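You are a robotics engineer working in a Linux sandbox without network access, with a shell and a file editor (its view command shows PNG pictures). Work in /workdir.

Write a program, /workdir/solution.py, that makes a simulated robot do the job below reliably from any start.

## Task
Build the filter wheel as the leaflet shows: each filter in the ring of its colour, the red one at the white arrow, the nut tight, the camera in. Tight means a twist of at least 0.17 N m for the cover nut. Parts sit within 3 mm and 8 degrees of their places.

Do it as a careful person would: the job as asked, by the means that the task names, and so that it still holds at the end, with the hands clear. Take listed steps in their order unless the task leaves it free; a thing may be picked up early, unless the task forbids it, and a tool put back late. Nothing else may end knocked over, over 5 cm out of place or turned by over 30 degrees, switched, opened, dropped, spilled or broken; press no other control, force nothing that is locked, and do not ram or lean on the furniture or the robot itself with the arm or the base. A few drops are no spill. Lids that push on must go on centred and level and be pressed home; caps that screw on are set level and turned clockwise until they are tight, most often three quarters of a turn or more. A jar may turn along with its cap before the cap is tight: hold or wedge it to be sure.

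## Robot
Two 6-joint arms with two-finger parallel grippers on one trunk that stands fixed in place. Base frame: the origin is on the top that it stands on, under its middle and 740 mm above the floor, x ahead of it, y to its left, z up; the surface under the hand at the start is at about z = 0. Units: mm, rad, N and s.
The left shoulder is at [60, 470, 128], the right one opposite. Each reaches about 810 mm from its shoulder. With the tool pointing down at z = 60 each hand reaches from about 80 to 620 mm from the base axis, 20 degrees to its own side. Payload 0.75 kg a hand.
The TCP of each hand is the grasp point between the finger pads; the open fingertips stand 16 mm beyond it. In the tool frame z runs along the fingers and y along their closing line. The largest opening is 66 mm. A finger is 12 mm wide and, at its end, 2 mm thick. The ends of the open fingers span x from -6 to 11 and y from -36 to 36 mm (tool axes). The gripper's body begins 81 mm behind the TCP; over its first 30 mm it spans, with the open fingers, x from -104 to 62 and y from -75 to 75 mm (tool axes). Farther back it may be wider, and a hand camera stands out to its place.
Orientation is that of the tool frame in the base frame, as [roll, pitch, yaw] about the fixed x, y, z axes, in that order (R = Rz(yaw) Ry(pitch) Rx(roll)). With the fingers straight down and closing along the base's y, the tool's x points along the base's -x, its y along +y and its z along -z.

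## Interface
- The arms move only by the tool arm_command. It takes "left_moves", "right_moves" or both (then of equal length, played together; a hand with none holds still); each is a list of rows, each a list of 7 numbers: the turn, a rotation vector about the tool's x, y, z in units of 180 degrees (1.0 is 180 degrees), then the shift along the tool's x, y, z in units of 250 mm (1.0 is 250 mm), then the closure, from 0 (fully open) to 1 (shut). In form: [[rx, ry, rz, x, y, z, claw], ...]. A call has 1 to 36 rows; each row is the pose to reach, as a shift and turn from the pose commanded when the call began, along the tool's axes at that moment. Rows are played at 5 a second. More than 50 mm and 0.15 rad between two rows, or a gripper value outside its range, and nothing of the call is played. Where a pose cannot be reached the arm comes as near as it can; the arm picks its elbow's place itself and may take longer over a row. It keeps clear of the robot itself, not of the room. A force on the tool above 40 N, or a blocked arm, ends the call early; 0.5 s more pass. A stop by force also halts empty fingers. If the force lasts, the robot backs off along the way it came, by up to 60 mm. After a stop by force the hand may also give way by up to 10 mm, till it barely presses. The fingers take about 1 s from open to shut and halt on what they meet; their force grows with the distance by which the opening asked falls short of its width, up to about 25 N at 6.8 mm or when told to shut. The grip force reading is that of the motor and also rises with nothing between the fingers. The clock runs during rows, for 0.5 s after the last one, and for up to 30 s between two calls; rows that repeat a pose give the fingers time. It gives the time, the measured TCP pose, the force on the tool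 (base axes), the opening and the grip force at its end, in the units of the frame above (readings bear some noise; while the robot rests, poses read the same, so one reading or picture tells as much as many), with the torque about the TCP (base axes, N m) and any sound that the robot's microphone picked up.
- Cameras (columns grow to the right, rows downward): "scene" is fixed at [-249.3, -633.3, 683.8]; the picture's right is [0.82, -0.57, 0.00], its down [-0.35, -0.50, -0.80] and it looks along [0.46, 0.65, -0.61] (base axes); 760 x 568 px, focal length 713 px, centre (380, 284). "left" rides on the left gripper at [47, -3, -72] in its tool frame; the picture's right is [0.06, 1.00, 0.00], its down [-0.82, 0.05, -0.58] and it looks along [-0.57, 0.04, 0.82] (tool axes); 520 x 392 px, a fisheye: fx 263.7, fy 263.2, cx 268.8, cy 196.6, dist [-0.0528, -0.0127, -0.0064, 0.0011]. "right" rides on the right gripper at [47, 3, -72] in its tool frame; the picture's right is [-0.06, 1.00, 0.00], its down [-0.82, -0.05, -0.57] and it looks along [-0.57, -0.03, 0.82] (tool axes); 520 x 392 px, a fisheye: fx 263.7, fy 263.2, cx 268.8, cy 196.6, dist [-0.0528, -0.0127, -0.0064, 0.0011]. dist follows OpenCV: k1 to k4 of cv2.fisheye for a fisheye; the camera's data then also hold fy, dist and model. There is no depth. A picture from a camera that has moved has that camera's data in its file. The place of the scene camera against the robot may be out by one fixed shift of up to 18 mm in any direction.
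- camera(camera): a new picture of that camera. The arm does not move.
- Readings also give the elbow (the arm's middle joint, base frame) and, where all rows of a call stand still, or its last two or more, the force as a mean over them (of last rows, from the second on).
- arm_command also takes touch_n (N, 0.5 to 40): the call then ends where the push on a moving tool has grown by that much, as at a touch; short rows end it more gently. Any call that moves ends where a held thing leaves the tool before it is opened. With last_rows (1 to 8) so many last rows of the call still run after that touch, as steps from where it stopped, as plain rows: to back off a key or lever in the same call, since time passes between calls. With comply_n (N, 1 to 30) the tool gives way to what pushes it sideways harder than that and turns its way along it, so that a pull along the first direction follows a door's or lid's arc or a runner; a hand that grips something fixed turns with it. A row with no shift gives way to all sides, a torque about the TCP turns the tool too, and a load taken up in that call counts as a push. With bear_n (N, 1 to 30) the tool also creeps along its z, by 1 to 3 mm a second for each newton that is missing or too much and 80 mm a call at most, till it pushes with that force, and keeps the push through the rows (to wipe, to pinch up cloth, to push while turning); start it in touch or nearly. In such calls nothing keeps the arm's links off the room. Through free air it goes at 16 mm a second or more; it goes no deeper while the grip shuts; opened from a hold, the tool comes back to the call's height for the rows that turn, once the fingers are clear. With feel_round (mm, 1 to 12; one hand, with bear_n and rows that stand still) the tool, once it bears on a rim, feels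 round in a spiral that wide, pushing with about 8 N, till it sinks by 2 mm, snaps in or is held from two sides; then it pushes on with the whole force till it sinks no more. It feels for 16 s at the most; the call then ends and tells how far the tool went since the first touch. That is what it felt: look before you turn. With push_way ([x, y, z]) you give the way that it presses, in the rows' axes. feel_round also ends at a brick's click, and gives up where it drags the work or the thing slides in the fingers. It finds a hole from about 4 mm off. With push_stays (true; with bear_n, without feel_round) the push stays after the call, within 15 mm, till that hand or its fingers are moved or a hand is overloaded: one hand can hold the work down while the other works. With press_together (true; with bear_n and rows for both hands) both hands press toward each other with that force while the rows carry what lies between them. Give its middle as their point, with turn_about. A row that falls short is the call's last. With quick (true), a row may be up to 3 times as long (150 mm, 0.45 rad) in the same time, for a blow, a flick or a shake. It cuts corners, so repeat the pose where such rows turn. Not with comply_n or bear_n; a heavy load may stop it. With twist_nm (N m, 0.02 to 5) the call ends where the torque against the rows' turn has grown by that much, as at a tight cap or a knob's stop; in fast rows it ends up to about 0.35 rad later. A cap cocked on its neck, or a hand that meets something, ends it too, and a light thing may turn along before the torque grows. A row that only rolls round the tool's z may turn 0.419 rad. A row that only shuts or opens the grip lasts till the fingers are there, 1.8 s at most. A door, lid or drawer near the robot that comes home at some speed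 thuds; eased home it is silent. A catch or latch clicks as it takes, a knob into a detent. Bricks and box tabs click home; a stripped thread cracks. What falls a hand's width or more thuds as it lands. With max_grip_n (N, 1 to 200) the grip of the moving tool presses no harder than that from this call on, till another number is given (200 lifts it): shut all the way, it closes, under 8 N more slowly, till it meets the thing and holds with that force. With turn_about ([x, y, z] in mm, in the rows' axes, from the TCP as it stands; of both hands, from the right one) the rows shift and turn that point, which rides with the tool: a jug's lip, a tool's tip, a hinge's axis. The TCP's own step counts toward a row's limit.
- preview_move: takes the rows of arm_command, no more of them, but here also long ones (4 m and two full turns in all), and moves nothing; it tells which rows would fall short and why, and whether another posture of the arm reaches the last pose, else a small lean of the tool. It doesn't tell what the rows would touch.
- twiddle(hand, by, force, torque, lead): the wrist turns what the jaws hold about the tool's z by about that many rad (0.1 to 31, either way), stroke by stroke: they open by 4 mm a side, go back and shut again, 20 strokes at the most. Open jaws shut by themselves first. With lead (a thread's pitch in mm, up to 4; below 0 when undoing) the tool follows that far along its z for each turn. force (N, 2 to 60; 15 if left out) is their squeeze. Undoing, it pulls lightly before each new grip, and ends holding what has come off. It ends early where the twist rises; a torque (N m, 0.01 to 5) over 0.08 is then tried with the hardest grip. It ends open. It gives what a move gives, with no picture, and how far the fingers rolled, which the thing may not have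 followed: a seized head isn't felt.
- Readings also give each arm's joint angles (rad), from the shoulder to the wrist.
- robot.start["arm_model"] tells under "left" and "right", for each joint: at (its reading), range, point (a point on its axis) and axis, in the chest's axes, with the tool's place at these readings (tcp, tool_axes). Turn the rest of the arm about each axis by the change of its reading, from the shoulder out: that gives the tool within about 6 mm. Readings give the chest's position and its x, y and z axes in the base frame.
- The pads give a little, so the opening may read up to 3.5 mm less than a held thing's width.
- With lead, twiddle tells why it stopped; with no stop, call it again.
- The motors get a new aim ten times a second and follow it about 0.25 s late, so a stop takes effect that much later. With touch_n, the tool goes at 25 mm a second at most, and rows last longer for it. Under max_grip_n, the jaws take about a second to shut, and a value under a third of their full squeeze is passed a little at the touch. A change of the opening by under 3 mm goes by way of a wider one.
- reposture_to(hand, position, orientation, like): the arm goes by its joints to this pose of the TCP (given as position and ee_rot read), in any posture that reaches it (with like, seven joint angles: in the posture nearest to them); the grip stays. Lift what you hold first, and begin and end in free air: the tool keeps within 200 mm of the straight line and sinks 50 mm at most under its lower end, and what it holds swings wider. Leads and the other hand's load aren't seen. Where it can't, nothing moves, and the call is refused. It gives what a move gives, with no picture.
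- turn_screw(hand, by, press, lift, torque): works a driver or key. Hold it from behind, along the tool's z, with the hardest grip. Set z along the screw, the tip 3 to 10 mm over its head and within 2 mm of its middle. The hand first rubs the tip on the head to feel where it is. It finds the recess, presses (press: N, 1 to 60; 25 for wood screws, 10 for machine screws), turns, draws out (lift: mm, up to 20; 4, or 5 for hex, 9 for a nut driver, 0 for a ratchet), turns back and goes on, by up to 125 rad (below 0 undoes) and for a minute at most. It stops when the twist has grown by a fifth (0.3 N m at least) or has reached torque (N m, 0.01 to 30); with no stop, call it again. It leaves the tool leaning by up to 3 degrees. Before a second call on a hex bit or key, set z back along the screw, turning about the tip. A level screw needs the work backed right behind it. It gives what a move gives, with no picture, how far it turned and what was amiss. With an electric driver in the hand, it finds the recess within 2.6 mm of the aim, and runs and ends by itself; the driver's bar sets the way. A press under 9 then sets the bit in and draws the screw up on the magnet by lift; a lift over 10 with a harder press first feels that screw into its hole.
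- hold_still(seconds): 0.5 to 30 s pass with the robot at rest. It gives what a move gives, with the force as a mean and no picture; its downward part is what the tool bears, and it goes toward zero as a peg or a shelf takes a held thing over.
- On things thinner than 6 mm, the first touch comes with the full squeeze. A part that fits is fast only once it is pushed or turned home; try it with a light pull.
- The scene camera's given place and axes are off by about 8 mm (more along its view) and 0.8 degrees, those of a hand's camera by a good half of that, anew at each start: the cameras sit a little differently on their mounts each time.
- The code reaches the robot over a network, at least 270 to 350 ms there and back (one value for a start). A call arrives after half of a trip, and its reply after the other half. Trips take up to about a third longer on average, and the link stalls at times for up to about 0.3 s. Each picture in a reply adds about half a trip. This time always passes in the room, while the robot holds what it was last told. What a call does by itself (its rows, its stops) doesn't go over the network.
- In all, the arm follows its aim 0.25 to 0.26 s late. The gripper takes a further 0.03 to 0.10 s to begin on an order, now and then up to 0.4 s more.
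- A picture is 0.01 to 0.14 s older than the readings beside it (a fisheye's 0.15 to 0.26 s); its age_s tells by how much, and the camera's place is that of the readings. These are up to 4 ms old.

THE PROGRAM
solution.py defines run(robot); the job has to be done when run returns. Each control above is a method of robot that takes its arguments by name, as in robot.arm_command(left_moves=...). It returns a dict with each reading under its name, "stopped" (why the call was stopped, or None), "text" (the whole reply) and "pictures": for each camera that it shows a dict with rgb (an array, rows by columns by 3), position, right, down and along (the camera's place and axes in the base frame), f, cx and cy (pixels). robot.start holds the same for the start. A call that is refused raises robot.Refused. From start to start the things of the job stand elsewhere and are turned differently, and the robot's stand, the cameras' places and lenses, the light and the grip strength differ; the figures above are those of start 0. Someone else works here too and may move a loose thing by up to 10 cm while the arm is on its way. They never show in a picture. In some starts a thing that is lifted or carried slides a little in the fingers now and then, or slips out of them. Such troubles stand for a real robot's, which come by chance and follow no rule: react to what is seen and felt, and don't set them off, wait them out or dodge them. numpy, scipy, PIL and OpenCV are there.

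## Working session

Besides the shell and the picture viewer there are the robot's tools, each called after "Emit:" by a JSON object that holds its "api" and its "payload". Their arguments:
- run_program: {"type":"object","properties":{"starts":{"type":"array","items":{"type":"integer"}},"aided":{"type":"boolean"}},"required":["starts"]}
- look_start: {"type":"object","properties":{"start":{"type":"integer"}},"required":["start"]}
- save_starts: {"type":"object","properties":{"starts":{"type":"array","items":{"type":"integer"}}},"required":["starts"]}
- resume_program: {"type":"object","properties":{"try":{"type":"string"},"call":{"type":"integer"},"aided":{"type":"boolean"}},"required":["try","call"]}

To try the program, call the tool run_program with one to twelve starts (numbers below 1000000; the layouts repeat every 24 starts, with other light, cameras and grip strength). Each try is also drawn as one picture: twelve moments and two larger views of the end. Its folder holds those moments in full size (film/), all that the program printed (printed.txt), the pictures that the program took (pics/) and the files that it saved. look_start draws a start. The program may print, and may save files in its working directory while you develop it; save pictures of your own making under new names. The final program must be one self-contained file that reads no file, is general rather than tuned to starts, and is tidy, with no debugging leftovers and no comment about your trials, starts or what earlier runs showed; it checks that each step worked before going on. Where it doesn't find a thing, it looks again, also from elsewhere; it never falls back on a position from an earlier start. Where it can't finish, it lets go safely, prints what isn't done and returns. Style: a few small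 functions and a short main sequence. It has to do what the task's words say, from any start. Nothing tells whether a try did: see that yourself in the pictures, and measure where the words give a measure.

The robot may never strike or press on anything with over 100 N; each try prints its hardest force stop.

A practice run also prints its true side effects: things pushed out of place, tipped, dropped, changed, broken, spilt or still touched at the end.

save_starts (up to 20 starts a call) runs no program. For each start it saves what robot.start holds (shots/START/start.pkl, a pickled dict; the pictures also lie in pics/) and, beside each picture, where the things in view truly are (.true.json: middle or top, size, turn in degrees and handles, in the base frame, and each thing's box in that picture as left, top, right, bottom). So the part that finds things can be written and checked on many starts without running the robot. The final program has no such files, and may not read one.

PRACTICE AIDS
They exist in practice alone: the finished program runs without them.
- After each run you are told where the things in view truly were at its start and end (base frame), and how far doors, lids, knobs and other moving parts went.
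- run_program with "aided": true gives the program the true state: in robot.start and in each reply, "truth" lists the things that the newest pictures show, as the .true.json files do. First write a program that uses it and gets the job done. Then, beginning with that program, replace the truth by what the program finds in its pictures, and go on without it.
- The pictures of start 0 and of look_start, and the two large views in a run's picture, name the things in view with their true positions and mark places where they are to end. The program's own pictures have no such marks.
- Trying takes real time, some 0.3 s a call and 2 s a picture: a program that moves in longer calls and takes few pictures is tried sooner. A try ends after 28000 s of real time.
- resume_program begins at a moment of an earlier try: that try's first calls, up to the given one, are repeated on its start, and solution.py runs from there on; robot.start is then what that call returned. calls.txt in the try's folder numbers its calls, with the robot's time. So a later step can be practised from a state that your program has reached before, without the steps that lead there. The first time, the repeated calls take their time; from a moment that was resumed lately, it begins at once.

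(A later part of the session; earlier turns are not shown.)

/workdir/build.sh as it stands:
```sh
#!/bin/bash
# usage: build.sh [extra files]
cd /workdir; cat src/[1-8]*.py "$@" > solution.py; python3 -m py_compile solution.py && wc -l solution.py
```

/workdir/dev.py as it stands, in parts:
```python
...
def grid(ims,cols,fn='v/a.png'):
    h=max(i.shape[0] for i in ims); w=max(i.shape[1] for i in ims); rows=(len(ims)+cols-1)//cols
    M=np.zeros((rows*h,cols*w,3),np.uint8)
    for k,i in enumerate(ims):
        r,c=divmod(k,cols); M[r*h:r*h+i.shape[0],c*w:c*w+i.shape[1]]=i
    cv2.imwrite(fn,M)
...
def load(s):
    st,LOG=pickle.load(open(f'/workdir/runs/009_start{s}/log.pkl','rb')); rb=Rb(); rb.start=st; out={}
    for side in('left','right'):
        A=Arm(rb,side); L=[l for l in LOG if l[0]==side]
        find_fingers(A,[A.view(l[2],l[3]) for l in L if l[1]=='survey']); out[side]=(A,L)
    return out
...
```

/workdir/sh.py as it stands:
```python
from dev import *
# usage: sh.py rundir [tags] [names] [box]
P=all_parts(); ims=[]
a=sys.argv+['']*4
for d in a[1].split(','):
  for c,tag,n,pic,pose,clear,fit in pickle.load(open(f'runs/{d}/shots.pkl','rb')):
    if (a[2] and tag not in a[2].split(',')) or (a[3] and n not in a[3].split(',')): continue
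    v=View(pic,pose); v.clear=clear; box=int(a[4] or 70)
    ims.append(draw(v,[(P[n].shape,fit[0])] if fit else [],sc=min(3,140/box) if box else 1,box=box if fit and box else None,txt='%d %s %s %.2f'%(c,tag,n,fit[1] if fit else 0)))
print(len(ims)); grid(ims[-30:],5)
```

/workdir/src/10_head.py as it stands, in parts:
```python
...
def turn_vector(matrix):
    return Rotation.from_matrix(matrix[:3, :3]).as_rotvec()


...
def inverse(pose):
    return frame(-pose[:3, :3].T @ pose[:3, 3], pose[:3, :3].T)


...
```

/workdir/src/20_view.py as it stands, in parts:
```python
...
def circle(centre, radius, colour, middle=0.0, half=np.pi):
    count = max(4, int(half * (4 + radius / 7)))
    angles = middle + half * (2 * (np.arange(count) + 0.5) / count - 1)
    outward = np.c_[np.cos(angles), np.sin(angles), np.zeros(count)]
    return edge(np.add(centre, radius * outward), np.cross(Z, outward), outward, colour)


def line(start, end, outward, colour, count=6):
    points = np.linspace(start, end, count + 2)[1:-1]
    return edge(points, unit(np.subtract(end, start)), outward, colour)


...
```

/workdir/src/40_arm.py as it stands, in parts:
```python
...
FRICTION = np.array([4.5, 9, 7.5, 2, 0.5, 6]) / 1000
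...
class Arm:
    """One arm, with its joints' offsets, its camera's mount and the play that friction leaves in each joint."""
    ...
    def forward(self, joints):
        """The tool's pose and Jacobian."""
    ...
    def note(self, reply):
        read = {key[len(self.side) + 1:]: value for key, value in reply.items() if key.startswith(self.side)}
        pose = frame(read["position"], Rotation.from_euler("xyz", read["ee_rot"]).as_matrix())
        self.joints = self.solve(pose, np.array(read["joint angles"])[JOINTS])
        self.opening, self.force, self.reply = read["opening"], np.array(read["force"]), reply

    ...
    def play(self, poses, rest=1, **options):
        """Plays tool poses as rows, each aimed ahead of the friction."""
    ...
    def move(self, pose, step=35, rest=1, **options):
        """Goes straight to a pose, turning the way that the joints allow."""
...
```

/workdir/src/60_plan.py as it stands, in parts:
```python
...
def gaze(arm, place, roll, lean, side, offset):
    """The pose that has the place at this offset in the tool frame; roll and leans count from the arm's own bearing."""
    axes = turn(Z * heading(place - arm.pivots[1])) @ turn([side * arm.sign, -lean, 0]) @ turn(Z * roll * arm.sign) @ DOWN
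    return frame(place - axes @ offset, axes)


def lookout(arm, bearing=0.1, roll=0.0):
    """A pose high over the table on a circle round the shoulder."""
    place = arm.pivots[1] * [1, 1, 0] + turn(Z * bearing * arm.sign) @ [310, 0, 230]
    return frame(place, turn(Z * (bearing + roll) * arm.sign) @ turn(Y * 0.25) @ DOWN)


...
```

```bash
cd /workdir && sed -n '/===== disc/,$p' runs/011_start10/log.txt | cut -c1-420 | grep -v "in hand"; for s in 13 22; do sed -n '/===== nut/,$p' runs/011_start$s/log.txt | cut -c1-520 | grep "twiddl\|now\|after"; done
```

```text
  73  156 ===== disc
  79  195 housing refit 0.81 [ 0.2  0.4 -0.6 -0.2 -0.3 -0. ] ([264.0, 10.0, 39.0], -90.0, 0, [9.0, 68.0])
  85  206 seen 0.71 err [ 3.3 -1.1  2.2] tilt 0.1/0
  85  206 cost 3.2 lean 0.0
  88  213 hover 0.74 err [ 3.2 -1.1  2.5] tilt 0.3/0
 100  231 at grip [-0.8  1.  -1.8 -0.1  0.  -0.1]
 101  232 gripped 19.3 32.9
 116  252 over seat [ 0.7 -0.4 55.8  0.  -0.4 -0.1] [ 0.  -0.7 -0.3]
 117  252 ([267.0, 9.0, 82.0], -90.0, 1, [71.0, 94.0]) ([264.0, 10.0, 39.0], -90.0, 0, [9.0, 68.0])
 118  254   h 51.7 [-2.   1.7 49.6  0.2  0.3  0.1] [ 0.7 -1.7 -0.5]
 119  256   h 48.7 [ 0.7  0.4 48.9  0.1 -0.3 -0.2] [-0.2 -0.8 -1.1]
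 120  257   h 45.7 [-0.6 -0.2 46.2  0.   0.2 -0. ] [ 0.1 -1.   0. ]
 121  258   h 42.7 [ 0.2  0.1 43.1  0.   0.2  0.1] [ 0.1 -1.1 -0.3]
 122  260   h 39.7 [-0.  -0.5 38.5 -0.2 -0.2  0. ] [ 1.3 -1.4  0.1]
 123  261   h 36.7 [ 0.4 -0.3 37.9  0.  -0.2 -0. ] [ 0.3 -3.1  4.5]
 124  263   h 33.7 [ 0.5 -0.3 37.9  0.  -0.2 -0. ] [ 0.3 -1.2  8.1]
 125  269    > arm_command the left tool went since the first touch: [-0.6, 1.1, -37.1] stopped in row 3 (left hand): it sank and bears again, or is held from two sides; the commanded pose is now the measured one
 125  269   felt [-0.1  0.7  0.8 -0.6  0.1  0.2] [ 0.3 -2.3  3.1]
 126  269 ([266.0, 10.0, 28.0], -90.0, 0, [17.0, 38.0]) now [ 0.7 -0.2  0.9  0.4 -0.1  0.3]
 127  271 released [-0.4  1.5  0.9  0.8 -0.1  0.3]
 130  276 after 0.77 [ 0.1 -0.4  0.7  0.3 -0.1  0.2] ([266.0, 10.0, 28.0], -90.0, 0, [17.0, 38.0]) ([266.0, 10.0, 28.0], -90.0, 0, [17.0, 38.0]) ([265.0, 10.0, 39.0], -90.0, 0, [9.0, 68.0])
 130  276 ===== cover
 139  293 housing refit 0.66 [-0.3 -0.5  0.8  0.   1.   0.1] ([265.0, 10.0, 39.0], -90.0, 0, [9.0, 68.0])
 139  293 disc refit 0.73 [-0.1 -0.6  0.8 -0.3  1.   0.1] ([266.0, 10.0, 28.0], -90.0, 0, [17.0, 38.0])
 145  304 seen 0.84 err [-12.1  -0.3  -0.9] tilt 0.4/0
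 145  304 cost 1.0 lean 0.0
 148  310 hover 0.82 err [-11.9  -0.3  -0.8] tilt 0.4/0
 155  321 at grip [0.  0.2 0.2 0.3 0.  0. ]
 156  323 gripped 25.5 32.8
 171  343 over seat [-0.2  0.3 52.9 -0.  -0.  -0.2] [-2.7 -4.7 -3.1]
 172  343 ([274.0, 12.0, 92.0], -90.0, 0, [76.0, 108.0]) ([265.0, 10.0, 39.0], -90.0, 0, [9.0, 68.0])
 173  345   h 44.8 [ 1.5 -1.6 42.8 -0.1 -0.   0.3] [ 0.8  2.5 -1. ]
 174  346   h 41.8 [-0.8  0.4 41.7  0.2  0.  -0. ] [ 0.9  2.2 -0.8]
 175  348   h 38.8 [-0.4 -0.6 40.8 -0.1 -0.2  0.2] [-0.9 -0.5 -0.7]
 176  349   h 35.8 [ 0.8  0.6 36.2 -0.  -0.   0.1] [0.6 1.2 0.3]
 177  350   h 32.8 [-1.  -1.7 29.5 -0.4  0.4 -0. ] [-0.3 -0.1 -2.2]
 178  352   h 29.8 [ 1.4  0.5 28.9  0.1 -0.3 -0.4] [ 2.8  4.6 -1.4]
 179  353   h 26.8 [ 0.1  0.1 27.4  0.1 -0.1  0. ] [ 2.1  3.7 -1. ]
 180  355   h 23.8 [-1.1 -0.  26.7  0.2  0.3  0.2] [-1.  -3.2 -1.1]
 181  356   h 20.8 [ 1.3  1.  22.2  0.3 -0.5 -0.2] [ 0.6  1.2 -0.8]
 182  358   h 17.8 [-0.1  0.3 17.8 -0.1 -0.1  0.1] [0.7 1.1 0.3]
 183  359   h 14.8 [-0.4 -0.3 13.9 -0.   0.2  0.2] [-0.5 -0.4 -0.8]
 184  361   h 11.8 [-0.1 -0.9 10.7 -0.3  0.3 -0.3] [-1.1 -2.5 -2.3]
 185  362   h 8.8 [ 0.5 -1.1  8.1 -0.3 -0.   0.1] [-0.7 -1.2 -0.5]
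 186  364   h 5.8 [ 0.3 -0.3  6.9 -0.1 -0.1 -0.2] [ 1.1 -0.9  0.3]
 187  365   h 2.8 [0.3 0.1 4.1 0.  0.2 0.1] [-0.8 -3.3  0.9]
 188  367   h -0.2 [ 0.6  0.2  1.2  0.4 -0.3  0.2] [1.5 0.1 9.5]
 189  368   h -3.2 [ 0.4  0.3  1.1  0.4 -0.3  0. ] [ 0.4 -3.2 10.7]
 190  368 ([275.0, 11.0, 41.0], -90.0, 0, [25.0, 56.0]) now [ 0.2  1.1  1.   0.3 -0.4 -0.2]
 191  370 released [-0.7  1.3 -1.1  0.3 -0.2 -0.6]
 194  374 after 0.74 [ 0.3  1.   1.   0.3 -0.4 -0.2] ([275.0, 11.0, 41.0], -90.0, 0, [25.0, 56.0]) ([266.0, 10.0, 28.0], -90.0, 0, [17.0, 38.0]) ([265.0, 10.0, 39.0], -90.0, 0, [9.0, 68.0])
 194  374 ===== nut
 201  386 seen 0.73 err [-5.2  0.6 -1.2] tilt 2.7/0
 201  386 cost 0.5 lean 0.0
 205  392 hover 0.79 err [-5.4  0.6 -1.1] tilt 0.0/0
 219  412 at grip [-0.3 -0.2 -0.4 -0.1  0.2 -0.4]
 220  414 gripped 23.5 32.9
 235  435 over seat [ 0.1 -0.4 17.9  0.2  0.   0. ] [-0.4 -1.6 -0.4]
 236  435 ([265.0, 11.0, 80.0], 172.0, 1, [72.0, 87.0]) ([265.0, 10.0, 39.0], -90.0, 0, [9.0, 68.0])
 237  437   h 13.8 [ 0.1 -2.3 12.5 -0.3  0.  -0.1] [0.5 0.9 0.7]
 238  438   h 10.8 [ 0.4 -0.9 12.   0.1 -0.2 -0. ] [-0.3 -3.3 -1.1]
 239  440   h 7.8 [ 0.4 -1.   7.6 -0.4 -0.1  0.1] [-0.8 -2.9  3.5]
 240  441   h 4.8 [ 0.4 -0.9  7.6 -0.2  0.  -0. ] [-0.5 -3.9  6.3]
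 241  443   h 1.8 [ 0.6 -0.2  6.7  0.  -0.  -0. ] [-0.3 -4.4 13. ]
 242  443 ([265.0, 11.0, 69.0], 175.0, 0, [62.0, 77.0]) now [-0.5  0.7  6.8  0.5 -0.1 -0.1]
 243  513    > twiddle fingers rolled: 5.463 strokes: 5 stopped: the grip shut on nothing
 244  513 twiddled [-4.9  1.5 -5.1  1.6  1.  48.3] 24.1 ([264.0, 7.0, 69.0], -132.0, 0, [61.0, 76.0]) ([273.0, 7.0, 41.0], -89.0, 0, [25.0, 56.0]) ([263.0, 7.0, 39.0], -89.0, 0, [9.0, 68.0])
 245  516    > twiddle fingers rolled: 0.0 strokes: 0 stopped: the jaws are shut, and hold nothing
 246  516 twiddled [-4.9  1.5 -5.1  1.5  0.9 48.4] 24.1 ([264.0, 7.0, 69.0], -132.0, 0, [61.0, 76.0]) ([273.0, 7.0, 41.0], -89.0, 0, [25.0, 56.0]) ([264.0, 7.0, 39.0], -89.0, 0, [9.0, 68.0])
 247  519    > twiddle fingers rolled: 0.0 strokes: 0 stopped: the jaws are shut, and hold nothing
 248  519 twiddled [-5.   1.7 -5.2  1.5  0.8 48.4] 24.1 ([264.0, 7.0, 69.0], -132.0, 0, [61.0, 76.0]) ([273.0, 7.0, 41.0], -89.0, 0, [25.0, 56.0]) ([264.0, 7.0, 39.0], -89.0, 0, [9.0, 68.0])
 249  522    > twiddle fingers rolled: 0.0 strokes: 0 stopped: the jaws are shut, and hold nothing
 250  522 twiddled [-5.   1.8 -5.2  1.5  0.8 48.4] 24.1 ([264.0, 7.0, 69.0], -132.0, 0, [61.0, 76.0]) ([273.0, 7.0, 41.0], -89.0, 0, [25.0, 56.0]) ([264.0, 7.0, 39.0], -89.0, 0, [9.0, 68.0])
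 251  524 released [-0.2  2.2 -5.2  1.7  0.2 48.3]
 254  528 after 0.75 [-3.5 -0.3  3.6  9.2  5.8  1.6] ([264.0, 7.0, 69.0], -132.0, 0, [61.0, 76.0]) ([265.0, 7.0, 28.0], -89.0, 0, [17.0, 38.0]) ([264.0, 7.0, 39.0], -89.0, 0, [9.0, 68.0])
 254  528 ===== camera
 260  538 housing refit 0.20 [-0.9 -3.8  1.9 -0.2 -0.3  1.6] ([264.0, 7.0, 39.0], -89.0, 0, [9.0, 68.0])
 260  538 disc refit 0.02 [-2.1 -1.7  1.5 -4.4  3.8  1.4] ([265.0, 7.0, 28.0], -89.0, 0, [17.0, 38.0])
 260  538 cover refit 0.57 [-1.9 -4.2 -0.4 -0.2 -0.1  0.9] ([273.0, 7.0, 41.0], -89.0, 0, [25.0, 56.0])
 266  549 seen 0.65 err [-12.8  -2.2  -5.7] tilt 1.1/0
 266  549 cost 0.4 lean 0.0
 269  555 hover 0.65 err [-12.7  -2.2  -5.9] tilt 0.1/0
 274  563 at grip [ 0.3 -0.  -0.5 -0.1 -0.2  0.1]
 275  565 gripped 35.6 33.1
 286  580 over seat [ 0.3  0.2 17.5  0.1 -0.2 -0. ] [ 0.9  0.2 -0.7]
 287  580 ([221.0, 8.0, 90.0], 174.0, 1, [59.0, 120.0]) ([264.0, 7.0, 39.0], -89.0, 0, [9.0, 68.0])
 288  582   h 14 [-0.2 -3.1 12.8 -0.5 -0.1  0. ] [2.2 5.5 5.5]
 289  583   h 11 [-0.4  0.3 12.7  0.4  0.2  0. ] [0.2 1.8 0.7]
 290  585   h 8 [ 0.8 -1.7  8.2 -0.3 -0.2  0.1] [-0.3 -1.1  0.9]
 291  586   h 5 [ 0.6 -0.5  5.8 -0.3 -0.1  0. ] [ 0.  -2.7  0.9]
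 292  588   h 2 [ 0.4  0.6  1.4  0.1 -0.1 -0.1] [2.  1.7 5.9]
 293  589   h -1 [ 0.1  0.5  1.4  0.3  0.  -0. ] [ 0.3 -0.4  2.8]
 294  591   h -4 [ 0.   0.6  1.3  0.3  0.  -0. ] [-0.7 -1.6  8.5]
 295  591 ([221.0, 8.0, 74.0], 173.0, 1, [43.0, 104.0]) now [-0.4  1.5  0.8  0.2  0.1 -0. ]
 296  593 released [-1.1  0.9 -4.5 -0.2  0.2  0. ]
 299  597 after 0.72 [-1.2  0.5 -0.2 -0.6  1.  -0.2] ([221.0, 7.0, 74.0], 174.0, 0, [44.0, 104.0]) ([265.0, 7.0, 28.0], -89.0, 0, [17.0, 38.0]) ([264.0, 7.0, 39.0], -89.0, 0, [9.0, 68.0])
 299  597 cpu 63.4
 234  439 ([265.0, 61.0, 69.0], 166.0, 0, [62.0, 77.0]) now [ 0.3  0.   7.5  0.6 -0.5  0.1]
 235  501    > twiddle fingers rolled: 4.922 strokes: 4
 236  501 twiddled [-0.1 -0.4 -2.1 -0.8  0.7 59.4] 65.9 ([265.0, 61.0, 69.0], -96.0, 0, [61.0, 76.0]) ([275.0, 61.0, 41.0], -90.0, 0, [25.0, 56.0]) ([265.0, 61.0, 39.0], -90.0, 0, [9.0, 68.0])
 237  532    > twiddle fingers rolled: 1.065 strokes: 3 stopped: the arm has no room for the strokes
 238  532 twiddled [ 0.2 -1.  -3.4 -0.5  0.8 59.1] 23.8 ([265.0, 60.0, 69.0], -157.0, 0, [61.0, 76.0]) ([275.0, 61.0, 41.0], -90.0, 0, [25.0, 56.0]) ([265.0, 60.0, 39.0], -90.0, 0, [9.0, 68.0])
 239  559    > twiddle fingers rolled: 0.593 strokes: 3 stopped: the arm has no room for the strokes
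 240  559 twiddled [-0.  -2.  -8.4 -0.7  1.9 68.9] 25.7 ([265.0, 60.0, 69.0], -158.0, 0, [61.0, 76.0]) ([275.0, 60.0, 41.0], -91.0, 0, [25.0, 56.0]) ([265.0, 60.0, 39.0], -90.0, 0, [9.0, 68.0])
 241  633    > twiddle fingers rolled: 0.524 strokes: 3 stopped: the grip shut on nothing
 242  633 twiddled [ 0.3 10.6 -8.2 -1.   1.3 59.9] 0.0 ([260.0, 49.0, 69.0], -164.0, 0, [61.0, 76.0]) ([269.0, 49.0, 41.0], -88.0, 0, [25.0, 56.0]) ([259.0, 49.0, 39.0], -89.0, 0, [9.0, 68.0])
 239  454 ([265.0, -40.0, 69.0], 146.0, 0, [62.0, 77.0]) now [ 0.3 -0.4  7.6  0.2 -0.4  0.1]
 240  529    > twiddle fingers rolled: 7.33 strokes: 9
 241  529 twiddled [  -3.5   -1.2   -3.9   -2.    -1.9 -119.5] 57.5 ([263.0, -43.0, 68.0], 7.0, 0, [61.0, 76.0]) ([273.0, -43.0, 41.0], -92.0, 0, [25.0, 56.0]) ([262.0, -43.0, 39.0], -92.0, 0, [9.0, 68.0])
 242  620    > twiddle fingers rolled: 4.067 strokes: 5 stopped: the twist at the wrist rose to the torque asked for
 243  620 twiddled [  1.7  -0.9 -17.3  -2.   -0.4 -80.8] 66.0 ([263.0, -41.0, 68.0], -165.0, 0, [60.0, 75.0]) ([272.0, -41.0, 41.0], -92.0, 0, [25.0, 56.0]) ([263.0, -41.0, 39.0], -92.0, 0, [9.0, 68.0])
 244  684    > twiddle fingers rolled: 0.209 strokes: 2 stopped: the twist at the wrist rose to the torque asked for
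 245  684 twiddled [  0.8   0.7 -17.3  -1.9   0.  -31.9] 66.0 ([262.0, -38.0, 68.0], -170.0, 0, [60.0, 75.0]) ([271.0, -39.0, 41.0], -97.0, 0, [25.0, 56.0]) ([262.0, -38.0, 39.0], -97.0, 0, [9.0, 68.0])
 246  761    > twiddle fingers rolled: 2.653 strokes: 5
 247  761 twiddled [   7.1    1.2  -16.1   -3.7   -1.9 -143.4] 66.0 ([261.0, -38.0, 68.0], -170.0, 0, [60.0, 75.0]) ([270.0, -40.0, 41.0], -96.0, 0, [25.0, 56.0]) ([260.0, -38.0, 39.0], -97.0, 0, [9.0, 68.0])
 251  768 after 0.83 [-5.1  1.1  4.8 -0.6 -2.  -0.2] ([261.0, -38.0, 68.0], -170.0, 0, [60.0, 75.0]) ([261.0, -38.0, 28.0], -96.0, 0, [17.0, 38.0]) ([260.0, -38.0, 39.0], -97.0, 0, [9.0, 68.0])
 311  862 ([219.0, -34.0, 74.0], 29.0, 0, [43.0, 104.0]) now [ 0.1  0.6  1.1  0.3  0.  -0.2]
 315  869 after 0.69 [-0.4  0.2 -0.5 -0.8  0.8 -0.1] ([219.0, -34.0, 74.0], 29.0, 0, [44.0, 104.0]) ([261.0, -38.0, 28.0], -96.0, 0, [17.0, 38.0]) ([260.0, -38.0, 39.0], -97.0, 0, [9.0, 68.0])
```

```bash
cd /workdir && python3 sh.py 011_start10 hand,after,twiddle,base cover,nut,camera 90
```

```text
18
```

View /workdir/v/a.png

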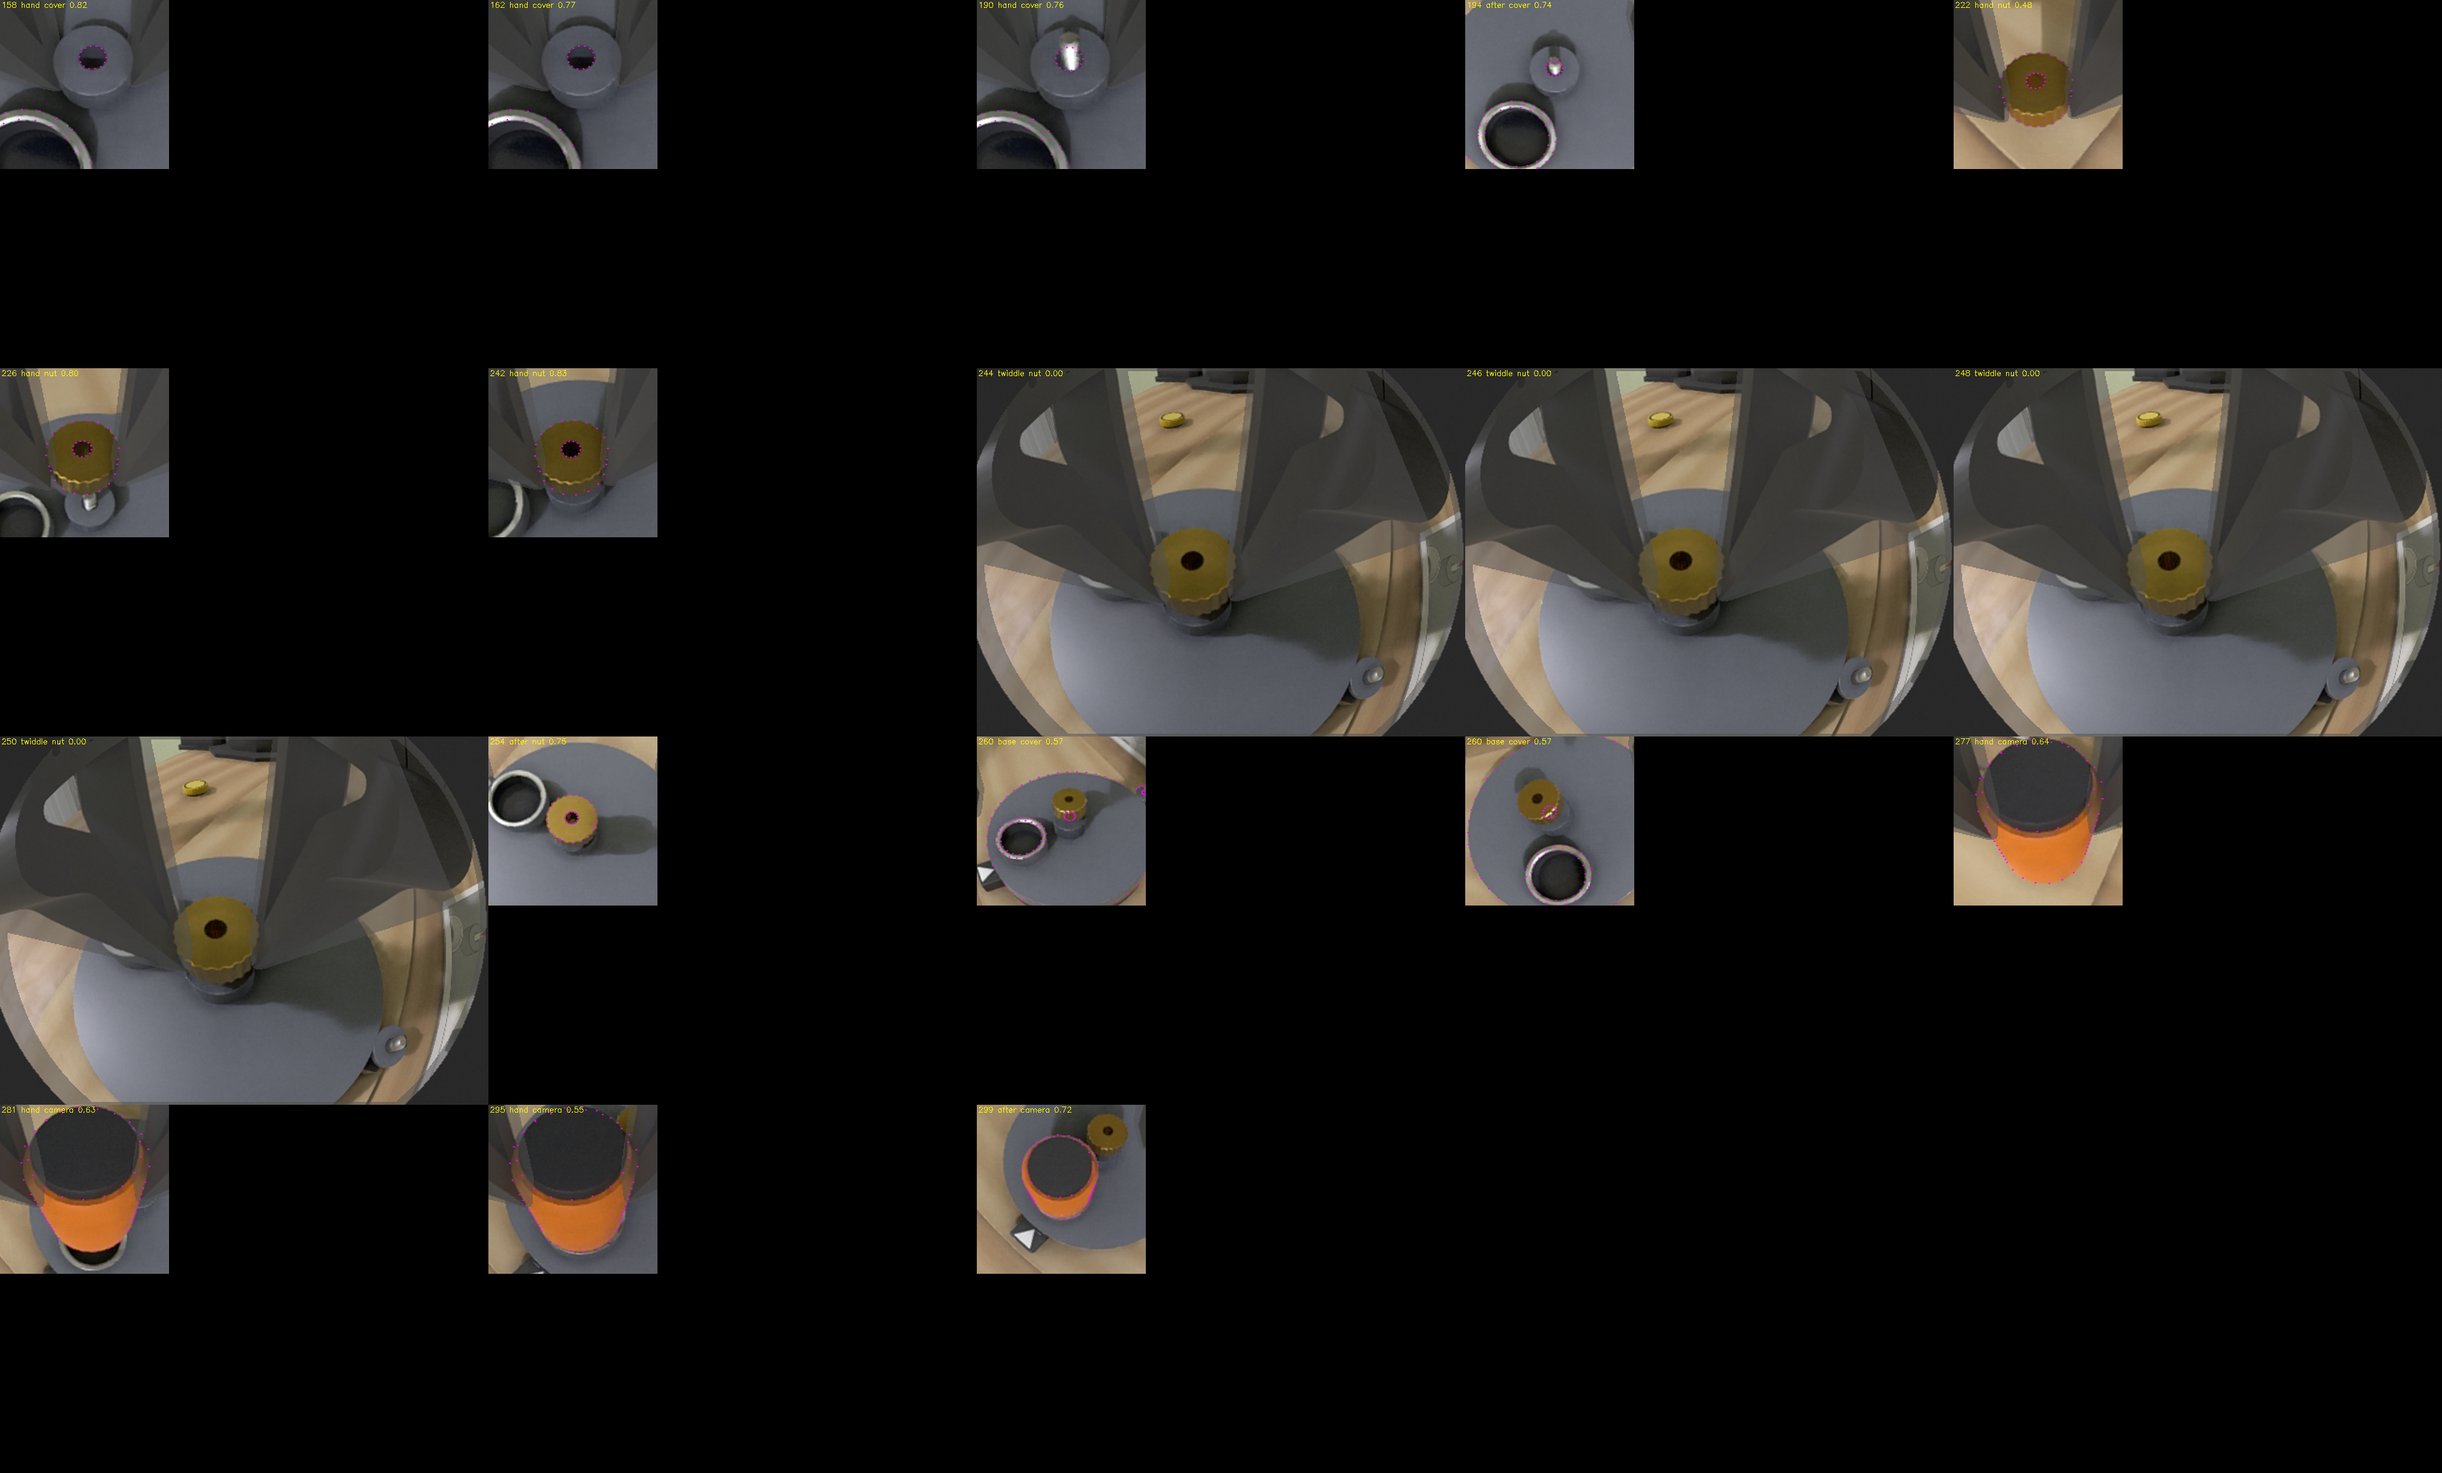

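```bash
cd /workdir && cat > k3.py <<'E'
from dev import *
import matplotlib; matplotlib.use('Agg'); import matplotlib.pyplot as plt
fig,ax=plt.subplots(4,6,figsize=(20,11))
for r,(s,sd) in enumerate([(10,'left'),(10,'right'),(22,'right'),(13,'right')]):
    P=[p for p in pickle.load(open(f'runs/011_start{s}/plays.pkl','rb')) if p[1]==sd and p[7]>0 and p[8]>0]
    for j in range(6):
        for p in P:
            c,side,b,g,a,s0,s1,n,rest,clock,force,op,opt=p
            if abs(g-b).max()>0.12 or force[2]>3: continue
            cmd=(g-b+s1-s0)[j]*1e3; got=(a-b)[j]*1e3; sg=np.sign(s0[j]) or 1
            ax[r,j].plot(cmd*sg,got*sg,'.',color='b' if abs(s0[j])>0.9*FRICTION[j] else 'r',ms=4)
        ax[r,j].set_xlim(-35,20); ax[r,j].set_ylim(-22,20); ax[r,j].grid(); F=FRICTION[j]*1e3
        ax[r,j].plot([-35,-2*F,0,20],[-35+2*F,0,0,20],'k',lw=.5); ax[r,j].set_title(f'{s} {sd} j{j}')
plt.tight_layout(); plt.savefig('v/a.png',dpi=75)
E
python3 k3.py
```

```text
Traceback (most recent call last):
  File "/workdir/k3.py", line 2, in <module>
    import matplotlib; matplotlib.use('Agg'); import matplotlib.pyplot as plt
    ^^^^^^^^^^^^^^^^^
ModuleNotFoundError: No module named 'matplotlib'
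```

View /workdir/v/a.png

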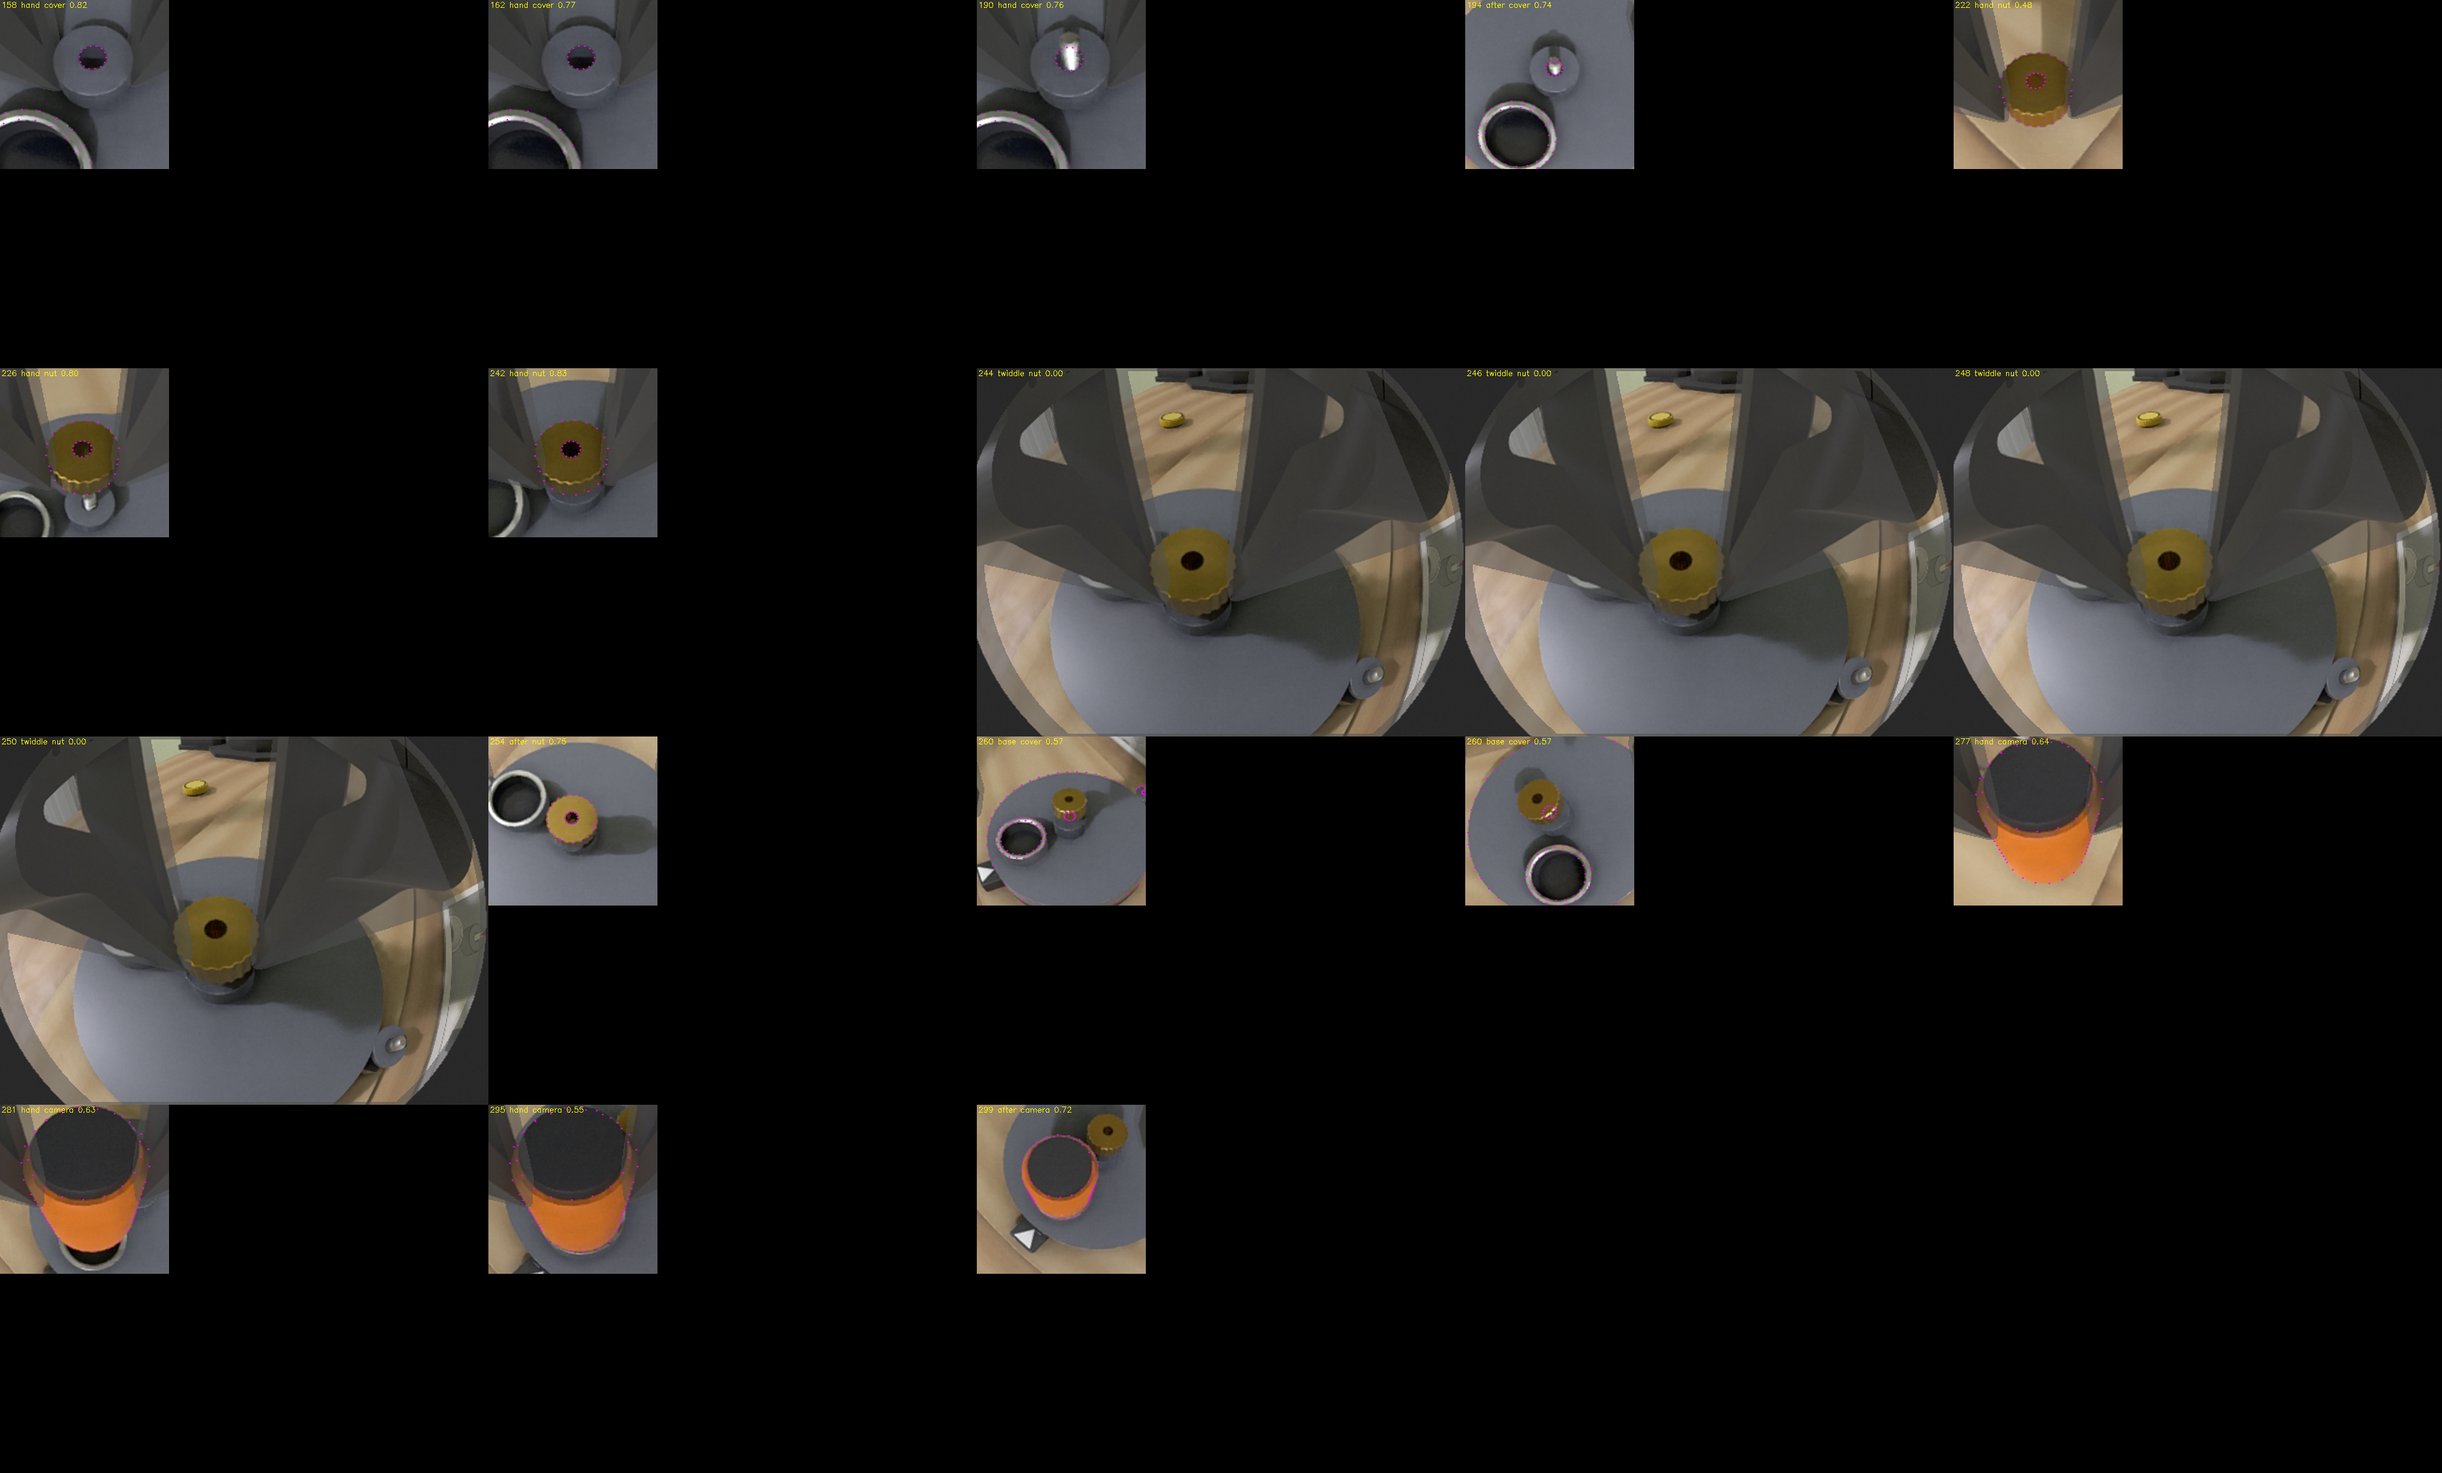

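```bash
cd /workdir && cat > k3.py <<'E'
from dev import *
ims=[]
for r,(s,sd) in enumerate([(10,'left'),(10,'right'),(22,'right'),(13,'right')]):
    P=[p for p in pickle.load(open(f'runs/011_start{s}/plays.pkl','rb')) if p[1]==sd and p[7]>0 and p[8]>0]
    for j in range(6):
        im=np.full((190,230,3),255,np.uint8); U=lambda x,y:(int(140+x*4),int(95-y*4)); F=FRICTION[j]*1e3
        for k in range(-30,30,10): cv2.line(im,U(k,-30),U(k,30),(220,220,220)); cv2.line(im,U(-40,k),U(30,k),(220,220,220))
        cv2.polylines(im,[np.int32([U(-35,-35+2*F),U(-2*F,0),U(0,0),U(20,20)])],False,(0,0,0))
        for p in P:
            c,side,b,g,a,s0,s1,n,rest,clock,force,op,opt=p
            if abs(g-b).max()>0.12 or force[2]>3: continue
            cmd=(g-b+s1-s0)[j]*1e3; got=(a-b)[j]*1e3; sg=np.sign(s0[j]) or 1
            cv2.circle(im,U(cmd*sg,got*sg),1,(255,0,0) if abs(s0[j])>0.9*FRICTION[j] else (0,0,255),-1)
        cv2.putText(im,f'{s} {sd} j{j}',(2,12),0,.4,(0,0,0)); im[-1]=im[:,-1]=0; ims.append(im)
grid(ims,6)
E
python3 k3.py && echo ok
```

```text
ok
```

View /workdir/v/a.png

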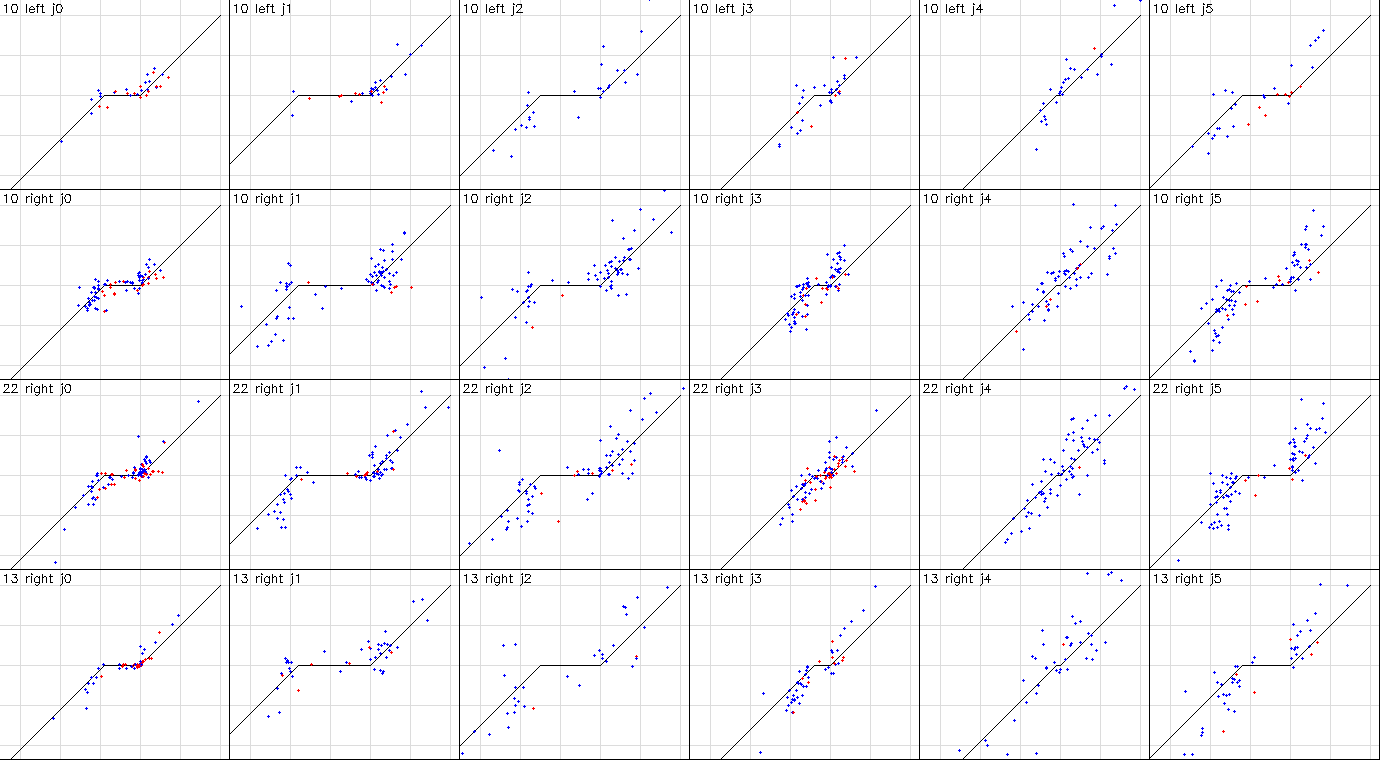

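```bash
cd /workdir && cat > e9.py <<'E'
import pickle
def run(robot):
    A = Arm(robot, 'right'); B = Arm(robot, 'left'); B.move(lookout(B))
    A.move(gaze(A, np.array([265., -40, 130]), 0.5, 0, 0, np.zeros(3)))
    rng = np.random.default_rng(1); c = A.joints + A.slack; c0 = c.copy(); L = []
    A.play([], rest=5); L.append((0, c, A.joints, A.reply['clock'], A.force, A.reply['right_joint angles']))
    for k in range(110):
        step = rng.normal(0, 1, 6) * np.array([5, 9, 9, 4, 4, 7]) / 1000 - 0.15 * (c - c0)
        row = inverse(A.forward(c)[0]) @ A.forward(c + step)[0]; c = c + step
        row = [*turn_vector(row) / np.pi, *row[:3, 3] / 250, 0]
        A.note(robot.arm_command(right_moves=[[float(x) for x in row]] * 2)); L.append((1, c, A.joints, A.reply['clock'], A.force, A.reply['right_joint angles']))
        for _ in range(2 if k < 40 else 0):
            A.note(robot.arm_command(right_moves=[[0] * 7] * 2) if k < 20 else robot.hold_still(seconds=1)); L.append((0, c, A.joints, A.reply['clock'], A.force, A.reply['right_joint angles']))
    pickle.dump(L, open('steps.pkl', 'wb'))
def PLAYED(*a): pass
E
./build.sh e9.py
```

```text
769 solution.py
```

Emit:
{"api": "run_program", "payload": {"starts": [20], "aided": true}}

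```text
start 20: the program ran to its end; ended at 280 s after 193 calls; force stops 0; side effects: none; picture: runs/012_start20/film.png
truly, at the start (base frame, mm): filter disc middle [285.0, 227.0, 20.0], turned -40.0 degrees; red filter middle [262.0, 511.0, 6.0], turned -60.0 degrees; yellow filter middle [57.0, 273.0, 6.0], turned -136.0 degrees; green filter middle [320.0, 340.0, 15.0], turned -90.0 degrees; blue filter middle [253.0, 338.0, 15.0], turned -90.0 degrees; purple filter middle [263.0, 395.0, 15.0], turned 54.0 degrees; wheel cover middle [269.0, -118.0, 25.0], turned -90.0 degrees; planet camera middle [262.0, -349.0, 20.0], turned -171.0 degrees; cover nut middle [182.0, -268.0, 17.0], turned -87.0 degrees; red plug middle [376.0, -491.0, 7.0], turned -90.0 degrees; yellow plug middle [377.0, -430.0, 7.0], turned -90.0 degrees; red plug middle [376.0, -555.0, 7.0], turned -90.0 degrees; yellow plug middle [377.0, -366.0, 7.0], turned -90.0 degrees; green plug middle [378.0, -616.0, 7.0], turned -90.0 degrees; red lead middle [263.0, -523.0, 3.0]; yellow lead middle [263.0, -398.0, 3.0]
truly, at the end (base frame, mm): filter disc middle [285.0, 227.0, 20.0], turned -40.0 degrees; red filter middle [262.0, 511.0, 6.0], turned -60.0 degrees; yellow filter middle [57.0, 273.0, 6.0], turned -136.0 degrees; green filter middle [320.0, 340.0, 15.0], turned -90.0 degrees; blue filter middle [253.0, 338.0, 15.0], turned -90.0 degrees; purple filter middle [263.0, 395.0, 15.0], turned 54.0 degrees; wheel cover middle [269.0, -118.0, 25.0], turned -90.0 degrees; planet camera middle [262.0, -349.0, 20.0], turned -171.0 degrees; cover nut middle [182.0, -268.0, 17.0], turned -87.0 degrees; wheel housing middle [264.0, 60.0, 39.0], turned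 -90.0 degrees; filter wheel board middle [265.0, 60.0, 5.0], turned -90.0 degrees; filter wheel leaflet middle [496.0, 192.0, 133.0], turned -93.0 degrees; yellow plug middle [377.0, -366.0, 7.0], turned -90.0 degrees; yellow lead middle [263.0, -398.0, 3.0]; yellow plug middle [377.0, -430.0, 7.0], turned -90.0 degrees
```

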